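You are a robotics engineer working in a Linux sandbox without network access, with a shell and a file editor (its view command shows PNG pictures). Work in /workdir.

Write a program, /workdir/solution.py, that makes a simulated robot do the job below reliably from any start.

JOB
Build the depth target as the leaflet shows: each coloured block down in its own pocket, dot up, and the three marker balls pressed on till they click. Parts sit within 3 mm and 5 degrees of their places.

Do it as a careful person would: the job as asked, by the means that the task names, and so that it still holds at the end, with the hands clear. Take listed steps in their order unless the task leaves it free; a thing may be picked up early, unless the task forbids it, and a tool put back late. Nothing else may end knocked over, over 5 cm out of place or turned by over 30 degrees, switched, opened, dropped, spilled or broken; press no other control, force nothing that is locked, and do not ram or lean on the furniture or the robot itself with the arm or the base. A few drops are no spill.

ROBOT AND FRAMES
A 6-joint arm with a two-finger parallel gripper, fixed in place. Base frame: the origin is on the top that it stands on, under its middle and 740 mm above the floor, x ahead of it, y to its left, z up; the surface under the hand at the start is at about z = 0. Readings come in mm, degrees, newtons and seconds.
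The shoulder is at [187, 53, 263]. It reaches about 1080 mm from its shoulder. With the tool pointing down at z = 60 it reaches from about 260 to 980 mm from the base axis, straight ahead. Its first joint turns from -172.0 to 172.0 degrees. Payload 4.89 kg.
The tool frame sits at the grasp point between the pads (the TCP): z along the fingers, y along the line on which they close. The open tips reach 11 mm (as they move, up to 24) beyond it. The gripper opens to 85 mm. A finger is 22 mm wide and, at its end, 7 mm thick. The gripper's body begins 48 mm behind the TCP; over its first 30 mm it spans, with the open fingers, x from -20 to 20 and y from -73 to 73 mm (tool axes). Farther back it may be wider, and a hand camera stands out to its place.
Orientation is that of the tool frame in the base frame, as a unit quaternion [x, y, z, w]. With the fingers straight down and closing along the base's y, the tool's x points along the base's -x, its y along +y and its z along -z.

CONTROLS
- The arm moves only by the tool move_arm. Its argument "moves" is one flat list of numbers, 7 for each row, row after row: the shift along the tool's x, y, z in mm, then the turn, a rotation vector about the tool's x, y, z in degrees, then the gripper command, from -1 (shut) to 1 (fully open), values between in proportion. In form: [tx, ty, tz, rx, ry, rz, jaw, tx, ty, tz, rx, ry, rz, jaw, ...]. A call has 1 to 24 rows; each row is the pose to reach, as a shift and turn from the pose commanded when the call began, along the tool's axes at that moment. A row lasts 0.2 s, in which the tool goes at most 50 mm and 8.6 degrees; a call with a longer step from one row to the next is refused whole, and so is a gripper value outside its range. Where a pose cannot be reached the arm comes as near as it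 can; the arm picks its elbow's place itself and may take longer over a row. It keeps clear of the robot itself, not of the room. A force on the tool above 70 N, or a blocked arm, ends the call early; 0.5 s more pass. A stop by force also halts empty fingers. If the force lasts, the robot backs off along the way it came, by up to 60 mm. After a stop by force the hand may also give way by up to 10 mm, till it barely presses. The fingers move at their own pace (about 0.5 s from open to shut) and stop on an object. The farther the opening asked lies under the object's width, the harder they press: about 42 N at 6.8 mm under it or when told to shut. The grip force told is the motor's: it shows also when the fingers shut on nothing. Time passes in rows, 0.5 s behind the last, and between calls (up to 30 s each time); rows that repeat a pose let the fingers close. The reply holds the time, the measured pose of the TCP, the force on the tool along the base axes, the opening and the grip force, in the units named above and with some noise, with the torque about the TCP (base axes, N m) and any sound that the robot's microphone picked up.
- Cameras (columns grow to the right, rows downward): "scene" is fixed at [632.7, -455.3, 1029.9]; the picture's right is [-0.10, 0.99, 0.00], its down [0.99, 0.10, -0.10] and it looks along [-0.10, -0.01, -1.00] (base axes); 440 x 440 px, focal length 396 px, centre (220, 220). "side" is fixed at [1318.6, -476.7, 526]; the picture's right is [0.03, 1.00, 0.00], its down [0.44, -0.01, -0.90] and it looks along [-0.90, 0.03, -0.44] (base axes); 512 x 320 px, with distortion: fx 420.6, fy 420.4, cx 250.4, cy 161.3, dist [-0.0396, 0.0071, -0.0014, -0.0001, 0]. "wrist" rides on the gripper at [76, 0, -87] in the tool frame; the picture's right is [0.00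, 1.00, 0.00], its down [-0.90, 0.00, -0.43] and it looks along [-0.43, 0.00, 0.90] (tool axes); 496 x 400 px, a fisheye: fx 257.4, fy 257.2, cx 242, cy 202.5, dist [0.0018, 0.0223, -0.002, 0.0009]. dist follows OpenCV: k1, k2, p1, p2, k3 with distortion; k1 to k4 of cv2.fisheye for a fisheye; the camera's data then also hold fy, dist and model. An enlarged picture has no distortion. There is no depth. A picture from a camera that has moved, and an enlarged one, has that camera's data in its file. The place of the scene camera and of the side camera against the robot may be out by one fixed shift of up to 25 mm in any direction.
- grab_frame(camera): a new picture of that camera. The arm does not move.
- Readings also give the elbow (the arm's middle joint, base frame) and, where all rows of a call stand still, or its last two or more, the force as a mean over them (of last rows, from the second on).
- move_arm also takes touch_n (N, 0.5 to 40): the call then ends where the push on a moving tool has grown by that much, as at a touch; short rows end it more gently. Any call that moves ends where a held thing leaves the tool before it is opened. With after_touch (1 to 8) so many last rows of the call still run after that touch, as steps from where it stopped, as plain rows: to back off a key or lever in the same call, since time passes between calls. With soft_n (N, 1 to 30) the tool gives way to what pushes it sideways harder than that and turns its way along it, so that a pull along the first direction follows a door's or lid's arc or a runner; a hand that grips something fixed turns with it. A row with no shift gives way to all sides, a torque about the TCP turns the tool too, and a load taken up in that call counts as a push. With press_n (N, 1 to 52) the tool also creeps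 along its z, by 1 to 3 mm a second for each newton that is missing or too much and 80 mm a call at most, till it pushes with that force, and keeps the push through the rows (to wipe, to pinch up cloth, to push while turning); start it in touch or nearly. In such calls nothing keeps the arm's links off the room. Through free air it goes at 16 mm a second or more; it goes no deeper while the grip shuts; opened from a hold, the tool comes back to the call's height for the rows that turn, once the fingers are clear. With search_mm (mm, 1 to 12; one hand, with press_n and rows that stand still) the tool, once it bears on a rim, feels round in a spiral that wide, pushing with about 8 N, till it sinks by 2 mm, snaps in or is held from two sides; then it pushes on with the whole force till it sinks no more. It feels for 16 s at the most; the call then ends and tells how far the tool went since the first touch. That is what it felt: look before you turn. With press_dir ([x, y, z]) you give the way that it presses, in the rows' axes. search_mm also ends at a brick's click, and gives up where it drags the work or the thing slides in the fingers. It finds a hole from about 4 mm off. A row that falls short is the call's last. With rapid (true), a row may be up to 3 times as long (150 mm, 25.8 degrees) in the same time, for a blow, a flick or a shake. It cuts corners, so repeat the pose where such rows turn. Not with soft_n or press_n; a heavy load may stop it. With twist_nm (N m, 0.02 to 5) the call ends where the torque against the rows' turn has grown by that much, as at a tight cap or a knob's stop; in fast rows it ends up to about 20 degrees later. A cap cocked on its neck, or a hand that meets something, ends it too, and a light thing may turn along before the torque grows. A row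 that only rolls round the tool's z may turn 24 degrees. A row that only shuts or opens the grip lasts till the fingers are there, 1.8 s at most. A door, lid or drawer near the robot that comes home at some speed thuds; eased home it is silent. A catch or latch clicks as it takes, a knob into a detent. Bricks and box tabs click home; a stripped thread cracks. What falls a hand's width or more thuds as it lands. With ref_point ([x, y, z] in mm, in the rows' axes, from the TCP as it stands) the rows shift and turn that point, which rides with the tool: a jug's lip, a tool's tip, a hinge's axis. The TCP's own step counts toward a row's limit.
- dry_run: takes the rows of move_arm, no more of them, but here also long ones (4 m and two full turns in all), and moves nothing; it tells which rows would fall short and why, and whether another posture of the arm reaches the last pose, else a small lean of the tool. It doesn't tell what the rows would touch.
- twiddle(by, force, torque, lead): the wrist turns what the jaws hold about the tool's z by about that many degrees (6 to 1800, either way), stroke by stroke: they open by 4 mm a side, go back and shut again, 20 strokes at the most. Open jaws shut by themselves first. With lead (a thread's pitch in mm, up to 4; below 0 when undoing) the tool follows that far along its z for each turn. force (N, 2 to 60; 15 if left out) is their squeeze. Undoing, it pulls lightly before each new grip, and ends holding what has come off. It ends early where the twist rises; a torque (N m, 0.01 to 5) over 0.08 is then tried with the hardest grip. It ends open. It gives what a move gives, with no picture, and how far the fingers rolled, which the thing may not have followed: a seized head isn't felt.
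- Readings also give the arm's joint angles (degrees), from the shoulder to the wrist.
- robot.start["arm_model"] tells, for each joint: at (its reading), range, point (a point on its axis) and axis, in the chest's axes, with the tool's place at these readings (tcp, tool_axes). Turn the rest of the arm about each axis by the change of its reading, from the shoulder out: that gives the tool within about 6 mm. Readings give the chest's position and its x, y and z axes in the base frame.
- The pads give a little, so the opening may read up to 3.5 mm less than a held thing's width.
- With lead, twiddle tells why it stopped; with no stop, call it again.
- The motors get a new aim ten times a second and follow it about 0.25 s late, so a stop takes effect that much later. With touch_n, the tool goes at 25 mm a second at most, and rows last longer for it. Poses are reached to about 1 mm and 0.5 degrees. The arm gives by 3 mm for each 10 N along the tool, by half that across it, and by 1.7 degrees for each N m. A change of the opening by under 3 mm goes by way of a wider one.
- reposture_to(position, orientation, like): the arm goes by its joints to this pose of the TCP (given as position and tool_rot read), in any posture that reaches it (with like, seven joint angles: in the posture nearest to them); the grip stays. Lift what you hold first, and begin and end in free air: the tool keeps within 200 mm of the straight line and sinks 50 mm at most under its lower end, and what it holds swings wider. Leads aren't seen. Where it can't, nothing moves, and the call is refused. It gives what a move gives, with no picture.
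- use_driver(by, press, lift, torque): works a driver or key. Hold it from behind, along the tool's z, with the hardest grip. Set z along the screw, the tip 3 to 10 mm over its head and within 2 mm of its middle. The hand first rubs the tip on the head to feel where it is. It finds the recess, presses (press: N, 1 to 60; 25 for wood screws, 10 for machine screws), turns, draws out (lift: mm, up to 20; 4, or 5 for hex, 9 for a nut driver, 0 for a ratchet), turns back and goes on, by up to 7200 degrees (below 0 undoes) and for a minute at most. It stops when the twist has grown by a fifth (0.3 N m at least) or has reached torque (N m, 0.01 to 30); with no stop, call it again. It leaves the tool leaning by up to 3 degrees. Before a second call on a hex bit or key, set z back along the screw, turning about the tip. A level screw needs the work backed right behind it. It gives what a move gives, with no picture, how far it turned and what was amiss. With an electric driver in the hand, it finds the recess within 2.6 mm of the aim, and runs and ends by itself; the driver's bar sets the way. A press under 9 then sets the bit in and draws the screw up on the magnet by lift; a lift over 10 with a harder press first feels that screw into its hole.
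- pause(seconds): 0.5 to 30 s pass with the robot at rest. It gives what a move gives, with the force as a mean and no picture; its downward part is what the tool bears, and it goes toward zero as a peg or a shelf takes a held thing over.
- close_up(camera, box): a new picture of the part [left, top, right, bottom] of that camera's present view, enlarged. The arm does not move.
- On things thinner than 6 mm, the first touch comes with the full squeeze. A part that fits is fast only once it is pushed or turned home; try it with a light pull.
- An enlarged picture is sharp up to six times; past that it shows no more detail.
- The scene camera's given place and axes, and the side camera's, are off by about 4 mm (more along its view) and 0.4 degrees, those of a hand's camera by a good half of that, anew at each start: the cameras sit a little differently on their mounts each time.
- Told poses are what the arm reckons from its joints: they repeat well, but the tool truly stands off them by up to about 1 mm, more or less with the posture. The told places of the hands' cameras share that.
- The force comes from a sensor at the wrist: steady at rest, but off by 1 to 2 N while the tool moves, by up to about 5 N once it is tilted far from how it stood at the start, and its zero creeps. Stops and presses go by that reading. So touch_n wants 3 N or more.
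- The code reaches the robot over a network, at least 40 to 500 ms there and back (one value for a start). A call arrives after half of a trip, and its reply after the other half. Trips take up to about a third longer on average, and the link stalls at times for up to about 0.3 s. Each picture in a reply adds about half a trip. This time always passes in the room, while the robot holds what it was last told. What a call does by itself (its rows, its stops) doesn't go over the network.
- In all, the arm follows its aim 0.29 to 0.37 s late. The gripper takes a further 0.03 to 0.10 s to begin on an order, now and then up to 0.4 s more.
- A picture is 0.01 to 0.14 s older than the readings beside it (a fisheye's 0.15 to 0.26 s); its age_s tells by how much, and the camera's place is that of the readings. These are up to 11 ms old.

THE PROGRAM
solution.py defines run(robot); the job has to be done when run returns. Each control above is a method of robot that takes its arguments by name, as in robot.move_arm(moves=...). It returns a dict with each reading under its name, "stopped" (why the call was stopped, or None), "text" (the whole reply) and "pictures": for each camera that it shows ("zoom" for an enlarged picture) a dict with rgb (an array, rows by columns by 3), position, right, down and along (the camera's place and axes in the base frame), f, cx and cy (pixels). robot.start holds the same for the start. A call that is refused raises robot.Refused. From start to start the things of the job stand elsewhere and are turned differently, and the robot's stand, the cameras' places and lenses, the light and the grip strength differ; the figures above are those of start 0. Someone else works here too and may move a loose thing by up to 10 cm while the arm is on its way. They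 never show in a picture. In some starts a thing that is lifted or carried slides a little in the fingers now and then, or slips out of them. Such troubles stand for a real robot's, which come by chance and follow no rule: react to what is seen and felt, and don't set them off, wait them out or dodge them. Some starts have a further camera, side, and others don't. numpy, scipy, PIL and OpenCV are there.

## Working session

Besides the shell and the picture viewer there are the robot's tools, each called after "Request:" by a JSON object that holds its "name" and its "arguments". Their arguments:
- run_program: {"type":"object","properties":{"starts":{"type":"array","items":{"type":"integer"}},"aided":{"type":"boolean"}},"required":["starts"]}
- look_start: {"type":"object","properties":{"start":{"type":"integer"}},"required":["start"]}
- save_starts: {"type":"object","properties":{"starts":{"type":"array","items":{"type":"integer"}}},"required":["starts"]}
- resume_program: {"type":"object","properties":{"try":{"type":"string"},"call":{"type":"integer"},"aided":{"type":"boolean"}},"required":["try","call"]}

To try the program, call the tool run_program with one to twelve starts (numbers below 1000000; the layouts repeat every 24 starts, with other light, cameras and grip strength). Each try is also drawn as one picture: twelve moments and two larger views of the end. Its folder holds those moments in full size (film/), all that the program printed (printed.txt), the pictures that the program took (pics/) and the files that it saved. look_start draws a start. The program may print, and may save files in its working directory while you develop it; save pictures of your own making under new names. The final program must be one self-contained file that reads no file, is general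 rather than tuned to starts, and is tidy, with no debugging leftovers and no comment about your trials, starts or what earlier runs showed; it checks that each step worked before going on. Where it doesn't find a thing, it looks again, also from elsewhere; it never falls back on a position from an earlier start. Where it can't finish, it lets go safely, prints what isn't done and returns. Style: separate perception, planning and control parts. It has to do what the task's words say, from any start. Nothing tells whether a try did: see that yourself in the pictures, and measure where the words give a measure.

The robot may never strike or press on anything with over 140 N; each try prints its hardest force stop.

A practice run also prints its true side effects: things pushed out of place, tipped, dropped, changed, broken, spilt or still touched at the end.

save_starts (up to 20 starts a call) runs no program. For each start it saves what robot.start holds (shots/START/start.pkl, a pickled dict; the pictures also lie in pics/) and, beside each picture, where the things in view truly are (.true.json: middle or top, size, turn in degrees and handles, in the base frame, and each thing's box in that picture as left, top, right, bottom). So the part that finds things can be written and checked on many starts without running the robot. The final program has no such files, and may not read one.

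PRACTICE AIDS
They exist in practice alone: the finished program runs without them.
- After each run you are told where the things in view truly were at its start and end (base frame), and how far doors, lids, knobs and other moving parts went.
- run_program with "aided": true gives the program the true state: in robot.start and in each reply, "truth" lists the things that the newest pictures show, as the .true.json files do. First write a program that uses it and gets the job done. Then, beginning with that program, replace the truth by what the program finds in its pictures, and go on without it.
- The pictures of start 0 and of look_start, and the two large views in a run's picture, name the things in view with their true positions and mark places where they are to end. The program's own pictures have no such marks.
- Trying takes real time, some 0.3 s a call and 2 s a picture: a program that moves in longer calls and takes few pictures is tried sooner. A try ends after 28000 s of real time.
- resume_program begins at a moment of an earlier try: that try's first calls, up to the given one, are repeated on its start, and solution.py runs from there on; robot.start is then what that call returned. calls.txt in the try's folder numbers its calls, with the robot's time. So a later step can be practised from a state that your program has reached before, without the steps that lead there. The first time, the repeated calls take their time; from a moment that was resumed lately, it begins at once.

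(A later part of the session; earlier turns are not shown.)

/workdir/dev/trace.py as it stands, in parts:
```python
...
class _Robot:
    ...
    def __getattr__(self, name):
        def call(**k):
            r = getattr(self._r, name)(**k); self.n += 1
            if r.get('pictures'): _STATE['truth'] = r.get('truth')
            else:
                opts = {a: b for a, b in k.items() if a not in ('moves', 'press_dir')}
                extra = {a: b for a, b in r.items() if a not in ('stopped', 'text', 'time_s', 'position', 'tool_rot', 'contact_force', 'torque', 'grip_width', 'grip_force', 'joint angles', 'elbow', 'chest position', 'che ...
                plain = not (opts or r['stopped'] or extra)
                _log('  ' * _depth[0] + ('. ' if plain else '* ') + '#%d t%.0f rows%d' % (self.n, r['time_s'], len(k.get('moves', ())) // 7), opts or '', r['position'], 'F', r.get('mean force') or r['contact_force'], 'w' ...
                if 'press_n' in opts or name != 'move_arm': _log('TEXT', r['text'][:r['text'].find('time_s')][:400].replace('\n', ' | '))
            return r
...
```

```bash
cd /workdir && cut -c1-210 runs/009_start1/log.txt | grep -v '^ *\. ' | head -150
```

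```text
take_bearings 
  * #1 t2 rows5  [550.5, -322.4, 399.5] F [0.5, 0.0, 0.1] w 85.2 0.0  {"joints allow a turn about the tool's z of": [220.0, -120.0]}
  * #2 t4 rows6  [393.3, -220.1, 399.8] F [0.7, 0.2, -0.5] w 85.2 0.1  {"joints allow a turn about the tool's z of": [220.0, -120.0]}
  * #3 t5 rows2  [394.8, -219.7, 401.0] F [0.6, 0.3, -0.6] w 85.2 0.0  {"joints allow a turn about the tool's z of": [220.0, -120.0]}
  find_plate (v0) [890.8 269.7 995.2] -> Fit(0.95 [759.0 -76.9 23.7 yaw-0.8 lean0.3]) 0.5s
  _map_table (v0)
    find_board [759.0 -76.9 27.0 yaw-0.8 lean0.3] (v0) [173.1 185.8 201.1] -> [735.0 -19.9 10.0 yaw0.5 lean0.0] 0.4s
    find_leaflet [735.0 -19.9 10.0 yaw0.5 lean0.0] (v0) [173.1 185.8 201.1] -> [681.4 -294.4 0.0 yaw179.0 lean0.0] 0.2s
    => True
explore 
  survey 
    * #5 t11 rows18  [933.9, 46.7, 415.5] F [0.12, -0.18, 0.22] w 85.2 0.0  {"joints allow a turn about the tool's z of": [260.0, -80.0]}
    * #7 t13 rows6  [854.0, 46.0, 415.9] F [0.19, -0.11, -0.67] w 85.2 0.0  {"joints allow a turn about the tool's z of": [270.0, -80.0]}
    * #10 t16 rows10  [614.5, 42.6, 416.7] F [0.23, 0.95, -0.47] w 85.2 0.0  {"joints allow a turn about the tool's z of": [270.0, -70.0]}
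    * #13 t18 rows9  [434.7, 42.9, 415.0] F [0.14, 0.26, -0.58] w 85.2 0.2  {"joints allow a turn about the tool's z of": [270.0, -70.0]}
    => ((v1 v2 v4 v6) (v3 v5))
  _plate_views 
    * #15 t24 rows24  [655.8, -40.0, 288.8] F [0.3, -0.1, -0.1] w 85.2 0.0  {"joints allow a turn about the tool's z of": [90.0, -250.0]}
    * #16 t28 rows15  [757.6, -76.2, 233.1] F [-0.17, 0.48, -0.13] w 85.2 0.0  {"joints allow a turn about the tool's z of": [10.0, -330.0]}
    * #18 t32 rows20  [759.6, -77.9, 232.5] F [-0.13, -0.03, -0.15] w 85.2 0.1  {"joints allow a turn about the tool's z of": [130.0, -210.0]}
    * #20 t37 rows20  [759.4, -75.7, 232.1] F [0.15, -0.02, -0.1] w 85.2 0.1  {"joints allow a turn about the tool's z of": [250.0, -90.0]}
    => (v7 v8 v9)
  find_plate (v7 v8 v9) [759.  -76.9  27. ] -> Fit(0.68 [756.5 -82.1 27.5 yaw-0.5 lean0.8]) 0.9s
  calibrate [756.5 -82.1 27.5 yaw-0.5 lean0.8] (v7 v8 v9) -> Fit(0.97 [756.9 -82.5 27.0 yaw-0.8 lean0.1]) 0.1s
  _map_table (v1 v2 v4 v6 v3)
    find_board [756.9 -82.5 27.0 yaw-0.8 lean0.1] (v1 v2 v4 v6 v3) [193.2 207.3 223.5] -> [732.9 -25.5 10.0 yaw0.5 lean0.0] 0.7s
    find_leaflet [732.9 -25.5 10.0 yaw0.5 lean0.0] (v1 v2 v4 v6 v3) [193.2 207.3 223.5] -> [683.3 -302.0 0.0 yaw179.8 lean0.0] 0.4s
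    => True
  _find_parts (v1 v2 v4 v6)
    _try_places red block (v1 v2 v4 v6)
      candidates red (v1 v2 v4 v6) None -> ([567. -31.  24.]) 0.3s
      recognise red [567. -31.  24.] (v1 v2 v4 v6) -> Fit(0.95 [568.7 -31.6 35.5 yaw-40.9 lean0.3]) 0.6s
      inspect red block [568.7 -31.6  35.5]
        * #22 t44 rows9  [627.5, -41.8, 161.4] F [0.0, 0.78, -0.01] w 85.2 0.1  {"joints allow a turn about the tool's z of": [260.0, -80.0]}
        recognise red [568.7 -31.6  35.5] (v10) -> Fit(0.97 [569.0 -31.5 35.7 yaw-40.6 lean0.2]) 0.5s
        * #24 t48 rows14  [618.9, 53.4, 134.3] F [1.1, 2.3, -0.4] w 85.2 0.1  {"joints allow a turn about the tool's z of": [260.0, -80.0]}
        recognise red [569.  -31.5  35.7] (v10 v11) -> Fit(0.96 [569.2 -31.8 36.2 yaw-40.8 lean0.1]) 0.7s
        => True
      => True
    _try_places yellow block (v1 v2 v4 v6)
      candidates yellow (v1 v2 v4 v6) None -> ([ 894.8 -240.1   24. ]) 0.3s
      recognise yellow [ 894.8 -240.1   24. ] (v1 v2 v4 v6) -> Fit(0.39 [896.6 -251.8 13.8 yaw-148.0 lean0.6]) 0.5s
      inspect yellow block [ 894.8 -240.1   24. ]
        * #26 t53 rows17  [867.9, -163.3, 136.3] F [0.9, 0.4, -0.4] w 85.2 0.1  {"joints allow a turn about the tool's z of": [240.0, -100.0]}
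        recognise yellow [ 894.8 -240.1   24. ] (v12) -> Fit(0.96 [896.1 -248.8 22.8 yaw-147.3 lean0.3]) 0.4s
        * #28 t58 rows16  [862.5, -255.1, 158.1] F [-0.23, -0.99, 0.03] w 85.2 0.0  {"joints allow a turn about the tool's z of": [290.0, -50.0]}
        recognise yellow [ 896.1 -248.8   22.8] (v12 v13) -> Fit(0.91 [896.2 -248.7 23.0 yaw-147.1 lean0.2]) 0.7s
        => True
      => True
    _try_places blue block (v1 v2 v4 v6)
      candidates blue (v1 v2 v4 v6) None -> ([ 408.7 -224.3   24. ]) 0.3s
      recognise blue [ 408.7 -224.3   24. ] (v1 v2 v4 v6) -> Fit(0.89 [407.9 -227.8 28.8 yaw-108.1 lean0.3]) 0.6s
      inspect blue block [ 407.9 -227.8   28.8]
        * #30 t63 rows14  [487.7, -212.5, 140.5] F [0.7, 0.6, 0.5] w 85.2 0.0  {"joints allow a turn about the tool's z of": [270.0, -70.0]}
        recognise blue [ 407.9 -227.8   28.8] (v14) -> Fit(0.93 [409.2 -228.6 28.9 yaw-107.9 lean0.1]) 0.5s
        * #32 t68 rows22  [487.2, -203.0, 141.6] F [0.9, 2.3, 0.1] w 85.2 0.0  {"joints allow a turn about the tool's z of": [160.0, -180.0]}
        recognise blue [ 409.2 -228.6   28.9] (v14 v15) -> Fit(0.95 [409.2 -228.7 29.1 yaw-107.9 lean0.1]) 0.7s
        => True
      => True
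    _try_places purple block (v1 v2 v4 v6)
      candidates purple (v1 v2 v4 v6) None -> ([ 990.1 -159.3   24. ]) 0.3s
      recognise purple [ 990.1 -159.3   24. ] (v1 v2 v4 v6) -> Fit(0.76 [993.7 -161.7 14.4 yaw74.5 lean0.9]) 0.4s
      inspect purple block [ 993.7 -161.7   14.4]
        * #34 t74 rows18  [978.8, -155.5, 151.3] F [1.1, -0.28, -0.16] w 85.2 0.1  {"joints allow a turn about the tool's z of": [160.0, -180.0]}
        recognise purple [ 993.7 -161.7   14.4] (v16) -> Fit(0.96 [992.2 -160.8 21.1 yaw74.3 lean0.3]) 0.4s
        * #36 t79 rows20  [958.7, -167.4, 156.1] F [0.23, -1.08, -0.22] w 85.2 0.1  {"joints allow a turn about the tool's z of": [280.0, -60.0]}
        recognise purple [ 992.2 -160.8   21.1] (v16 v17) -> Fit(0.96 [992.3 -160.8 20.9 yaw74.3 lean0.2]) 0.5s
        => True
      => True
    _try_places green block (v1 v2 v4 v6)
      candidates green (v1 v2 v4 v6) None -> ([644.   81.7  24. ]) 0.3s
      recognise green [644.   81.7  24. ] (v1 v2 v4 v6) -> Fit(0.75 [643.0 84.1 25.7 yaw125.1 lean0.8]) 0.7s
      inspect green block [643.   84.1  25.7]
        * #38 t85 rows20  [747.0, 56.9, 115.1] F [0.5, 1.5, 0.3] w 85.2 0.0  {"joints allow a turn about the tool's z of": [190.0, -160.0]}
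        recognise green [643.   84.1  25.7] (v18) -> Fit(0.97 [642.2 83.5 27.0 yaw124.0 lean0.0]) 0.3s
        * #40 t90 rows17  [718.5, 159.0, 114.0] F [1.2, 3.2, -0.6] w 85.2 0.1  {"joints allow a turn about the tool's z of": [180.0, -160.0]}
        recognise green [642.2  83.5  27. ] (v18 v19) -> Fit(0.96 [642.5 83.3 27.7 yaw124.0 lean0.2]) 0.6s
        => True
      => True
    _try_places teal block (v1 v2 v4 v6)
      candidates teal (v1 v2 v4 v6) None -> ([382.3  43.4  24. ]) 0.3s
      recognise teal [382.3  43.4  24. ] (v1 v2 v4 v6) -> Fit(0.82 [377.5 46.5 13.0 yaw105.6 lean2.2]) 0.5s
      inspect teal block [377.5  46.5  13. ]
        * #42 t95 rows13  [474.6, 103.3, 97.2] F [1.9, 1.7, 0.5] w 85.2 0.0  {"joints allow a turn about the tool's z of": [190.0, -150.0]}
        recognise teal [377.5  46.5  13. ] (v20) -> Fit(0.97 [377.9 44.5 13.5 yaw105.8 lean0.2]) 0.3s
        * #44 t99 rows17  [462.8, -5.5, 111.7] F [0.3, 0.5, 0.1] w 85.2 0.0  {"joints allow a turn about the tool's z of": [210.0, -140.0]}
        recognise teal [377.9  44.5  13.5] (v20 v21) -> Fit(0.93 [378.1 44.7 14.4 yaw105.9 lean0.5]) 0.6s
        => True
      => True
    _try_places orange block (v1 v2 v4 v6)
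      candidates orange (v1 v2 v4 v6) None -> ([927.5 -89.8  24. ]) 0.3s
      recognise orange [927.5 -89.8  24. ] (v1 v2 v4 v6) -> Fit(0.94 [929.5 -96.0 25.4 yaw-85.2 lean0.3]) 0.5s
      inspect orange block [929.5 -96.   25.4]
        * #46 t105 rows18  [914.6, -104.4, 162.5] F [0.52, -1.05, 0.12] w 85.2 0.1  {"joints allow a turn about the tool's z of": [220.0, -120.0]}
        recognise orange [929.5 -96.   25.4] (v22) -> Fit(0.98 [929.3 -96.1 29.7 yaw-85.2 lean0.2]) 0.3s
        * #48 t109 rows17  [921.1, -82.5, 168.0] F [0.73, -0.03, -0.43] w 85.2 0.1  {"joints allow a turn about the tool's z of": [120.0, -220.0]}
        recognise orange [929.3 -96.1  29.7] (v22 v23) -> Fit(0.96 [929.3 -96.1 29.6 yaw-85.1 lean0.1]) 0.6s
        => True
      => True
    _try_places white block (v1 v2 v4 v6)
      candidates white (v1 v2 v4 v6) None -> ([1018.8  -11.    18. ] [1008.8   -9.1   38. ] [1011.7  116.9   18. ] [923.7 116.2  18. ] [919.8 106.1  38. ]) 0.6s
      recognise white [1018.8  -11.    18. ] (v1 v2 v4 v6) -> Fit(0.84 [1013.3 -6.4 41.7 yaw162.9 lean1.1]) 0.5s
      inspect white block [1013.3   -6.4   41.7]
        * #50 t113 rows7  [980.8, -16.8, 176.3] F [0.64, -0.67, -0.4] w 85.2 0.0  {"joints allow a turn about the tool's z of": [120.0, -220.0]}
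        recognise white [1013.3   -6.4   41.7] (v24) -> Fit(0.95 [1012.4 -6.5 41.9 yaw162.7 lean0.2]) 0.5s
        * #52 t119 rows23  [978.8, -14.0, 176.6] F [0.16, -1.32, 0.04] w 85.2 0.0  {"joints allow a turn about the tool's z of": [270.0, -70.0]}
        recognise white [1012.4   -6.5   41.9] (v24 v25) -> Fit(0.86 [1012.9 -6.8 41.5 yaw162.9 lean0.2]) 0.6s
        => True
      => True
    _try_places ball for the tall post (v1 v2 v4 v6)
      candidates grey (v1 v2 v4 v6) None -> ([595.3 128.3  24. ] [ 658.4 -226.2   24. ] [ 710.9 -227.    24. ] [940.4 118.8  24. ] [924.2 117.4  24. ]) 0.9s
      recognise grey [595.3 128.3  24. ] (v1 v2 v4 v6) -> Fit(0.73 [595.6 127.3 26.4 yaw157.3 lean1.7]) 0.3s
      inspect ball for the tall post [595.6 127.3  26.4]
        * #54 t125 rows16  [694.2, 128.0, 125.8] F [1.3, 1.7, -0.2] w 85.2 0.2  {"joints allow a turn about the tool's z of": [210.0, -130.0]}
        recognise grey [595.6 127.3  26.4] (v26) -> Fit(0.89 [593.1 127.2 25.3 yaw37.7 lean0.4]) 0.1s
        * #56 t129 rows15  [670.2, 203.3, 113.1] F [2.0, 2.8, -0.7] w 85.2 0.1  {"joints allow a turn about the tool's z of": [180.0, -170.0]}
        recognise grey [593.1 127.2  25.3] (v26 v27) -> Fit(0.89 [594.7 126.5 28.3 yaw44.8 lean0.9]) 0.3s
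        => True
      => True
    _try_places ball for the middle post (v1 v2 v4 v6)
      candidates grey (v1 v2 v4 v6) None -> ([ 658.4 -226.2   24. ] [ 710.9 -227.    24. ] [940.4 118.8  24. ] [924.2 117.4  24. ] [971.7 119.1  24. ]) 0.9s
      recognise grey [ 658.4 -226.2   24. ] (v1 v2 v4 v6) -> Fit(0.73 [659.5 -227.4 18.5 yaw134.4 lean2.3]) 0.3s
      inspect ball for the middle post [ 659.5 -227.4   18.5]
        * #58 t134 rows16  [744.5, -178.1, 116.8] F [2.0, 2.4, -0.6] w 85.2 0.1  {"joints allow a turn about the tool's z of": [170.0, -170.0]}
        recognise grey [ 659.5 -227.4   18.5] (v28) -> Fit(0.93 [660.8 -228.3 16.5 yaw71.3 lean0.5]) 0.1s
        * #60 t140 rows22  [717.2, -207.9, 142.2] F [1.23, 1.11, 0.01] w 85.2 0.0  {"joints allow a turn about the tool's z of": [290.0, -50.0]}
        recognise grey [ 660.8 -228.3   16.5] (v28 v29) -> Fit(0.91 [661.3 -227.8 17.5 yaw13.9 lean0.7]) 0.3s
        => True
      => True
    _try_places ball for the short post (v1 v2 v4 v6)
      candidates grey (v1 v2 v4 v6) None -> ([ 710.9 -227.    24. ] [940.4 118.8  24. ] [924.2 117.4  24. ] [971.7 119.1  24. ] [992.9 121.8  24. ]) 0.9s
      recognise grey [ 710.9 -227.    24. ] (v1 v2 v4 v6) -> Fit(0.64 [712.8 -229.3 16.3 yaw60.8 lean2.2]) 0.4s
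      inspect ball for the short post [ 712.8 -229.3   16.3]
        * #62 t144 rows8  [745.5, -218.0, 151.6] F [0.48, 0.72, 0.17] w 85.2 0.0  {"joints allow a turn about the tool's z of": [320.0, -20.0]}
        recognise grey [ 712.8 -229.3   16.3] (v30) -> Fit(0.88 [712.4 -228.0 15.6 yaw-3.8 lean0.6]) 0.1s
        * #64 t149 rows24  [769.6, -217.3, 142.3] F [0.8, 2.1, 0.0] w 85.2 0.1  {"joints allow a turn about the tool's z of": [130.0, -210.0]}
        * #65 t151 rows5  [771.5, -217.7, 141.4] F [2.3, 1.5, -0.9] w 85.2 0.1  {"joints allow a turn about the tool's z of": [120.0, -220.0]}
        recognise grey [ 712.4 -228.    15.6] (v30 v31) -> Fit(0.87 [713.3 -228.7 17.8 yaw0.1 lean0.6]) 0.3s
        => True
      => True
fit red block
  pick red block
    plan.grasp  -> (Grasp(w32 slant0.0 hold1.00 at [ 0.   0.  18.6]) 46.00) 0.6s
    * #67 t155 rows14  [568.6, -32.9, 104.2] F [1.2, -0.6, 0.2] w 46.0 0.1  {"joints allow a turn about the tool's z of": [150.0, -190.0]}
    confirm red block
      => True
    * #69 t157 rows2  [568.7, -31.6, 95.1] F [0.7, 0.2, 0.2] w 46.0 0.1  {"joints allow a turn about the tool's z of": [150.0, -190.0]}
    * #70 t159 rows9 {'touch_n': 5} [569.5, -32.0, 53.6] F [0.4, 0.0, 0.8] w 46.0 0.0  {"joints allow a turn about the tool's z of": [150.0, -190.0]}
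    * #71 t160 rows2  [569.6, -32.0, 53.9] F [0.79, 0.13, 0.47] w 32.0 33.0  {"joints allow a turn about the tool's z of": [150.0, -190.0]}
    * #72 t162 rows4  [569.2, -31.8, 84.0] F [1.5, 0.2, -2.3] w 32.0 33.0  {"joints allow a turn about the tool's z of": [150.0, -190.0]}
```

View /workdir/runs/009_start1/film.png

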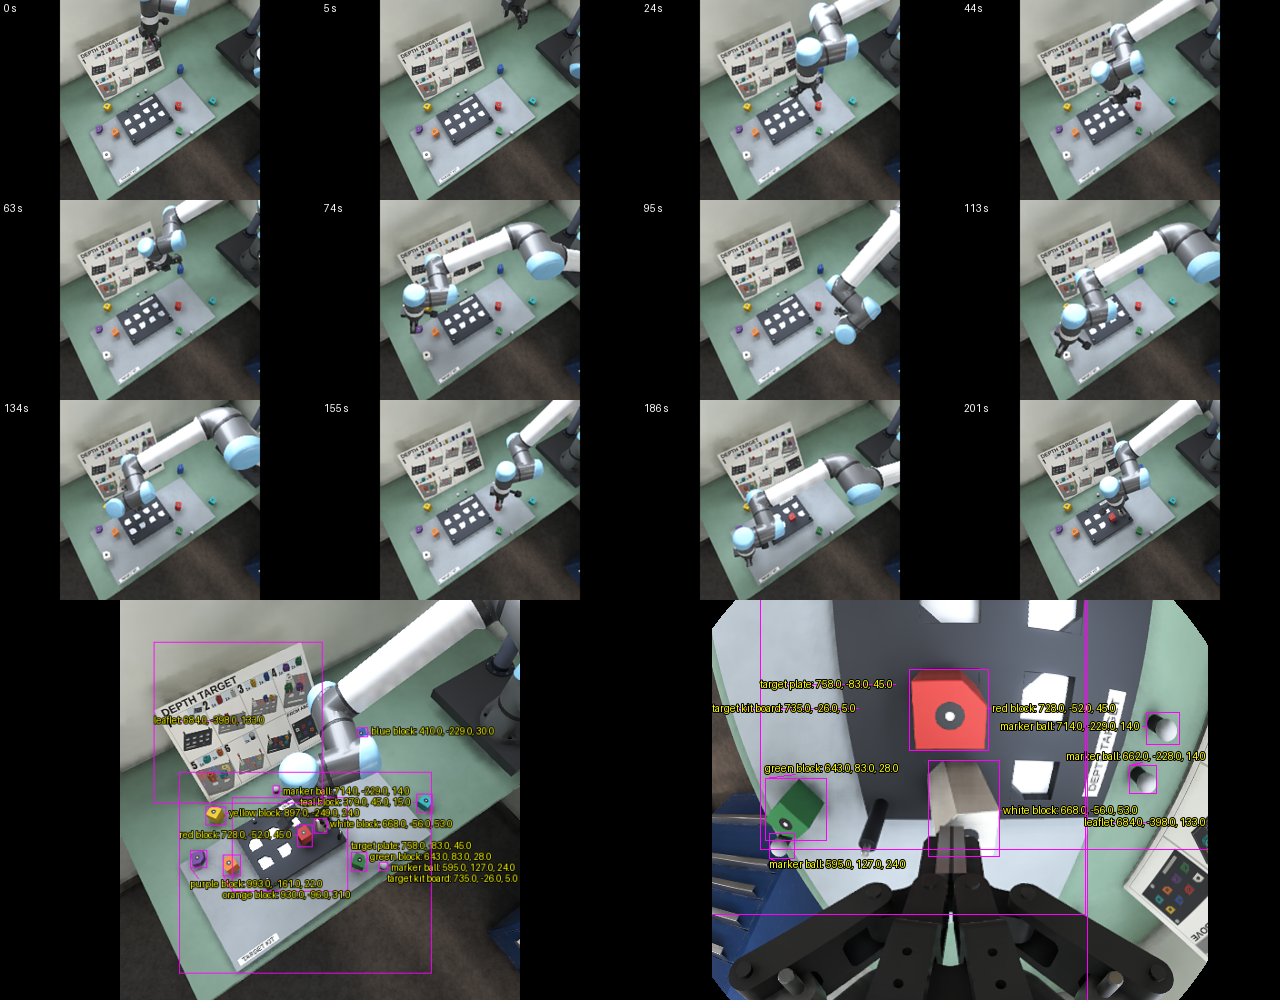

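```bash
cd /workdir && sed -i "s/'pictures', 'truth', 'mean force')}/'pictures', 'truth', 'mean force') and 'joints allow' not in a}/" dev/trace.py; L(){ sed -e 's/ *{"joints allow[^}]*}//' $1 | cut -c1-230; }; L runs/009_start1/log.txt | sed -n '/^fit red/,$p' | tail -n +12; echo; L runs/009_start10/log.txt | sed -n '/^fit yellow/,$p' | grep -v -e '=>' -e '^ *\(measure_held\|check_plate\|release\|confirm\)' | tail -n 75
```

```text
      fit_held red [569.2 -31.8 84.0 yaw138.9 lean179.5] [0.0 0.0 18.6 yaw180.0 lean180.0] (v33) -> Fit(0.93 [568.5 -31.7 65.7 yaw-40.8 lean0.3]) 0.0s
  insert_block [-30.0 30.0 17.0 yaw-90.0 lean0.0]
    _hover [-30.0 30.0 17.0 yaw-90.0 lean0.0] 10.00
      * #74 t166 rows15  [728.0, -53.3, 154.8] F [0.53, 0.12, -0.74] w 32.0 32.6
      check_plate 
        refit_plate [756.9 -82.5 27.0 yaw-0.8 lean0.1] (v34) -> Fit(0.95 [756.5 -82.7 26.6 yaw-0.9 lean0.1]) 0.0s
        => True
      measure_held 
        fit_held red [728.0 -53.3 154.8 yaw88.7 lean179.5] [0.7 -0.5 18.2 yaw179.7 lean179.8] (v35) -> Fit(0.97 [727.3 -53.1 136.6 yaw-91.3 lean0.7]) 0.0s
      * #77 t167 rows2  [727.7, -52.2, 145.8] F [0.8, 0.2, -0.3] w 32.0 32.9
      * #78 t170 rows13 {'touch_n': 5} [727.9, -52.3, 81.2] F [0.2, 0.3, -0.6] w 32.0 32.6
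      check_plate 
        refit_plate [756.5 -82.7 26.6 yaw-0.9 lean0.1] (v36) -> Fit(0.88 [756.7 -82.8 26.9 yaw-0.8 lean0.2]) 0.0s
        => True
      measure_held 
        fit_held red [727.9 -52.3 81.2 yaw89.4 lean178.9] [0.3 -0.6 18.2 yaw180.0 lean179.0] (v37) -> Fit(0.97 [727.2 -52.0 63.4 yaw-90.7 lean0.1]) 0.0s
      * #81 t172 rows2  [728.0, -52.0, 77.6] F [0.6, 0.3, -0.7] w 32.0 32.5
    * #82 t175 rows14 {'touch_n': 6} [727.8, -52.1, 62.0] F [-0.2, -0.4, 0.7] w 32.0 32.4 stopped in row 14: the force on the tool changed by as much as was asked; the commanded pose now lies on the row's line, as far along as the
    release 
      * #83 t176 rows2  [727.9, -52.1, 62.0] F [0.44, 0.1, 0.26] w 38.8 0.0
      * #84 t178 rows5  [727.7, -51.5, 112.0] F [0.2, 0.0, -0.7] w 38.8 0.2
fit white block
  pick white block
    plan.grasp  -> (Grasp(w32 slant10.0 hold1.00 at [ 0.   0.  18.6]) 46.00) 0.6s
    * #85 t182 rows17  [1001.3, -3.1, 110.2] F [0.0, 0.5, 0.0] w 46.0 0.1
    confirm white block
      => True
    * #87 t184 rows2  [1002.6, -4.1, 99.3] F [0.2, -0.5, 0.3] w 46.0 0.0
    * #88 t186 rows8 {'touch_n': 5} [1009.6, -5.3, 59.9] F [0.4, -0.1, 0.0] w 46.0 0.0
    * #89 t188 rows2  [1009.6, -5.4, 60.3] F [-0.15, -0.7, 0.44] w 32.0 32.3
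    * #90 t189 rows4  [1009.6, -5.4, 90.1] F [0.6, -0.9, -1.4] w 32.0 33.0
    measure_held 
      fit_held white [1009.6 -5.4 90.1 yaw162.5 lean169.6] [0.0 0.0 18.6 yaw0.0 lean170.0] (v39) -> Fit(0.89 [1012.6 -6.8 71.7 yaw162.9 lean0.5]) 0.0s
  insert_block [-90.0 30.0 23.0 yaw0.0 lean0.0]
    _hover [-90.0 30.0 23.0 yaw0.0 lean0.0] 10.00
      * #92 t195 rows24  [701.4, -47.4, 162.7] F [0.8, 0.2, -0.8] w 32.0 32.6
      * #93 t197 rows6  [670.4, -52.2, 161.2] F [0.58, 0.67, -1.07] w 32.0 32.8
      check_plate 
        refit_plate [756.7 -82.8 26.9 yaw-0.8 lean0.2] (v40) -> Fit(0.98 [756.8 -83.3 27.0 yaw-0.8 lean0.3]) 0.0s
        => True
      measure_held 
        fit_held white [670.4 -52.2 161.2 yaw-1.0 lean168.8] [0.1 -0.5 18.7 yaw-0.3 lean169.1] (v41) -> Fit(0.93 [666.2 -52.4 143.2 yaw-0.6 lean0.4]) 0.0s
      * #96 t198 rows2  [671.8, -51.2, 150.9] F [0.4, 0.9, -0.9] w 32.0 32.5
      * #97 t201 rows13 {'touch_n': 5} [673.5, -52.0, 111.8] F [0.2, 2.0, 6.7] w 0.0 27.0 stopped in row 11: the force on the tool changed by as much as was asked; the commanded pose now lies on the row's line, as far along as the
    _hover TROUBLE it slipped out of the fingers
  insert_block TROUBLE it slipped out of the fingers
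fit TROUBLE it slipped out of the fingers

fit yellow block
  pick yellow block
    plan.grasp  -> (Grasp(w32 slant0.0 hold1.00 at [ 0.   0.  18.6]) 46.00) 0.5s
    * #106 t242 rows13  [853.0, -126.9, 101.7] F [-0.3, -1.0, 1.0] w 46.0 0.0
    * #108 t244 rows2  [852.5, -125.6, 90.9] F [-1.6, -1.5, 1.1] w 46.0 0.0
    * #109 t246 rows8 {'touch_n': 5} [852.2, -126.2, 52.1] F [-0.9, -0.8, 1.3] w 46.0 0.0
    * #110 t247 rows2  [852.0, -126.2, 52.2] F [-0.35, -0.71, 1.23] w 31.9 28.1
    * #111 t249 rows4  [851.9, -126.2, 81.7] F [-0.2, -1.1, -0.9] w 31.9 27.4
      fit_held yellow [851.9 -126.2 81.7 yaw-177.0 lean179.9] [0.0 0.0 18.6 yaw0.0 lean180.0] (v45) -> Fit(0.87 [852.6 -126.0 62.5 yaw-176.9 lean0.5]) 0.0s
  insert_block [90.0 30.0 14.0 yaw180.0 lean0.0]
    _hover [90.0 30.0 14.0 yaw180.0 lean0.0] 10.00
      * #113 t254 rows22  [546.2, -44.2, 153.5] F [-0.32, -1.24, 0.04] w 31.9 27.2
        refit_plate [603.1 -117.9 26.9 yaw108.7 lean0.2] (v46) -> Fit(0.98 [602.9 -118.1 27.0 yaw108.7 lean0.1]) 0.0s
        fit_held yellow [546.2 -44.2 153.5 yaw-71.7 lean179.5] [-0.7 0.2 19.2 yaw-0.1 lean179.6] (v47) -> Fit(0.91 [547.2 -44.3 132.0 yaw-71.8 lean0.4]) 0.0s
      * #116 t256 rows2  [544.7, -41.7, 143.4] F [-0.4, -0.9, -0.6] w 31.9 27.5
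      * #117 t259 rows13 {'touch_n': 5} [544.6, -42.0, 81.9] F [0.0, -0.7, 1.0] w 31.9 27.6
        refit_plate [602.9 -118.1 27.0 yaw108.7 lean0.1] (v48) -> Fit(0.97 [603.0 -118.1 26.9 yaw108.7 lean0.3]) 0.0s
        fit_held yellow [544.6 -42.0 81.9 yaw-71.0 lean178.9] [0.3 -0.8 21.5 yaw0.1 lean179.2] (v49) -> Fit(0.98 [545.5 -42.1 59.4 yaw-70.9 lean0.3]) 0.0s
      * #120 t261 rows2  [544.5, -42.6, 79.1] F [-0.3, -0.4, 0.4] w 31.9 27.6
    * #121 t264 rows14 {'touch_n': 6} [544.6, -42.3, 63.6] F [-0.2, -1.0, 1.4] w 31.9 27.9 stopped in row 13: the force on the tool changed by as much as was asked; the commanded pose now lies on the row's line, as far along as th
      * #122 t265 rows2  [544.6, -42.3, 63.6] F [-0.39, -0.39, 1.54] w 39.1 0.1
      * #123 t267 rows5  [543.9, -41.1, 114.0] F [0.2, -1.4, 0.4] w 39.1 0.0
fit blue block
  pick blue block
    plan.grasp  -> (Grasp(w32 slant0.0 hold1.00 at [ 0.   0.  18.6]) 46.00) 0.7s
    * #124 t273 rows24  [452.2, -162.7, 131.0] F [-1.3, -0.7, 0.4] w 46.0 0.2
    * #125 t277 rows14  [409.1, -219.3, 97.5] F [0.2, -0.1, 1.5] w 46.0 0.1
    * #127 t278 rows2  [408.6, -220.5, 87.1] F [-0.7, -0.3, 0.6] w 46.0 0.0
    * #128 t281 rows9 {'touch_n': 5} [408.9, -219.6, 46.7] F [-0.3, -0.8, 0.8] w 46.0 0.1
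    * #129 t283 rows2  [409.0, -219.6, 46.9] F [-0.75, -0.52, 0.83] w 31.9 27.1
    * #130 t284 rows4  [408.2, -219.1, 76.3] F [0.0, -0.3, -0.8] w 31.9 27.7
      fit_held blue [408.2 -219.1 76.3 yaw44.4 lean179.2] [0.0 0.0 18.6 yaw0.0 lean180.0] (v51) -> Fit(0.81 [407.8 -219.9 57.7 yaw44.4 lean0.8]) 0.0s
  insert_block [30.0 30.0 20.0 yaw90.0 lean0.0]
    _hover [30.0 30.0 20.0 yaw90.0 lean0.0] 10.00
      * #132 t290 rows24  [564.6, -101.0, 158.7] F [-0.8, -1.4, -0.5] w 31.9 27.3
      * #133 t292 rows4  [563.8, -99.9, 158.4] F [-1.11, -0.03, -0.23] w 31.9 28.1
        refit_plate [603.0 -118.1 26.9 yaw108.7 lean0.3] (v52) -> Fit(0.97 [603.4 -117.9 26.6 yaw108.6 lean0.3]) 0.0s
        fit_held blue [563.8 -99.9 158.4 yaw-161.1 lean179.5] [-1.1 0.2 18.5 yaw0.1 lean179.8] (v53) -> Fit(0.95 [565.6 -99.6 140.5 yaw-161.0 lean1.3]) 0.0s
      * #136 t293 rows2  [564.6, -99.3, 148.7] F [-0.4, -0.7, -0.1] w 31.9 27.8
      * #137 t297 rows13 {'touch_n': 5} [563.8, -99.3, 84.0] F [-0.4, -0.7, 0.8] w 31.9 27.5
        refit_plate [603.4 -117.9 26.6 yaw108.6 lean0.3] (v54) -> Fit(0.93 [603.2 -117.8 26.9 yaw108.6 lean0.2]) 0.0s
        fit_held blue [563.8 -99.3 84.0 yaw-161.6 lean179.2] [-1.7 -0.2 17.9 yaw-0.1 lean179.1] (v55) -> Fit(0.85 [564.9 -98.9 66.3 yaw-161.4 lean0.6]) 0.0s
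      * #140 t298 rows2  [563.7, -99.3, 81.0] F [-0.3, -0.6, 0.5] w 31.9 28.1
    * #141 t302 rows14 {'touch_n': 6} [563.6, -99.5, 65.0] F [-0.4, -1.0, 1.8] w 31.9 27.2 stopped in row 13: the force on the tool changed by as much as was asked; the commanded pose now lies on the row's line, as far along as th
      * #142 t303 rows2  [563.6, -99.5, 64.9] F [-0.21, -0.71, 1.5] w 39.1 0.0
      * #143 t305 rows5  [564.3, -98.8, 114.3] F [-0.3, -0.8, 0.4] w 39.1 0.1
fit purple block
  pick purple block
    plan.grasp  -> (Grasp(w32 slant0.0 hold0.31 at [-4.   0.  27.6]) 46.00) 1.0s
    * #144 t310 rows16  [918.9, -226.7, 89.0] F [-0.7, -0.6, 1.0] w 46.0 0.1
    * #146 t311 rows2  [918.8, -226.5, 78.7] F [-0.7, -0.5, 0.7] w 46.0 0.1
    * #147 t314 rows9 {'touch_n': 5} [919.3, -226.1, 38.7] F [-0.4, -0.6, 0.9] w 46.0 0.1
    * #148 t316 rows2  [919.4, -226.0, 39.1] F [-0.68, -0.6, 1.01] w 31.9 27.2
    * #149 t317 rows4  [919.0, -226.4, 68.7] F [-0.6, -1.1, 0.1] w 31.9 27.7
      fit_held purple [919.0 -226.4 68.7 yaw157.0 lean179.7] [-4.0 0.0 27.6 yaw-90.0 lean180.0] (v57) -> Fit(0.94 [923.0 -227.3 40.3 yaw-112.7 lean1.2]) 0.0s
  insert_block [-30.0 -30.0 2.0 yaw0.0 lean0.0]
    _hover [-30.0 -30.0 2.0 yaw0.0 lean0.0] 10.00
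      * #151 t322 rows24  [713.5, -156.7, 150.3] F [-1.3, 0.1, 0.6] w 0.0 22.3 stopped in row 20: the held thing left the tool; the commanded pose is now the measured one
    _hover TROUBLE it slipped out of the fingers
  insert_block TROUBLE it slipped out of the fingers
fit TROUBLE it slipped out of the fingers
```

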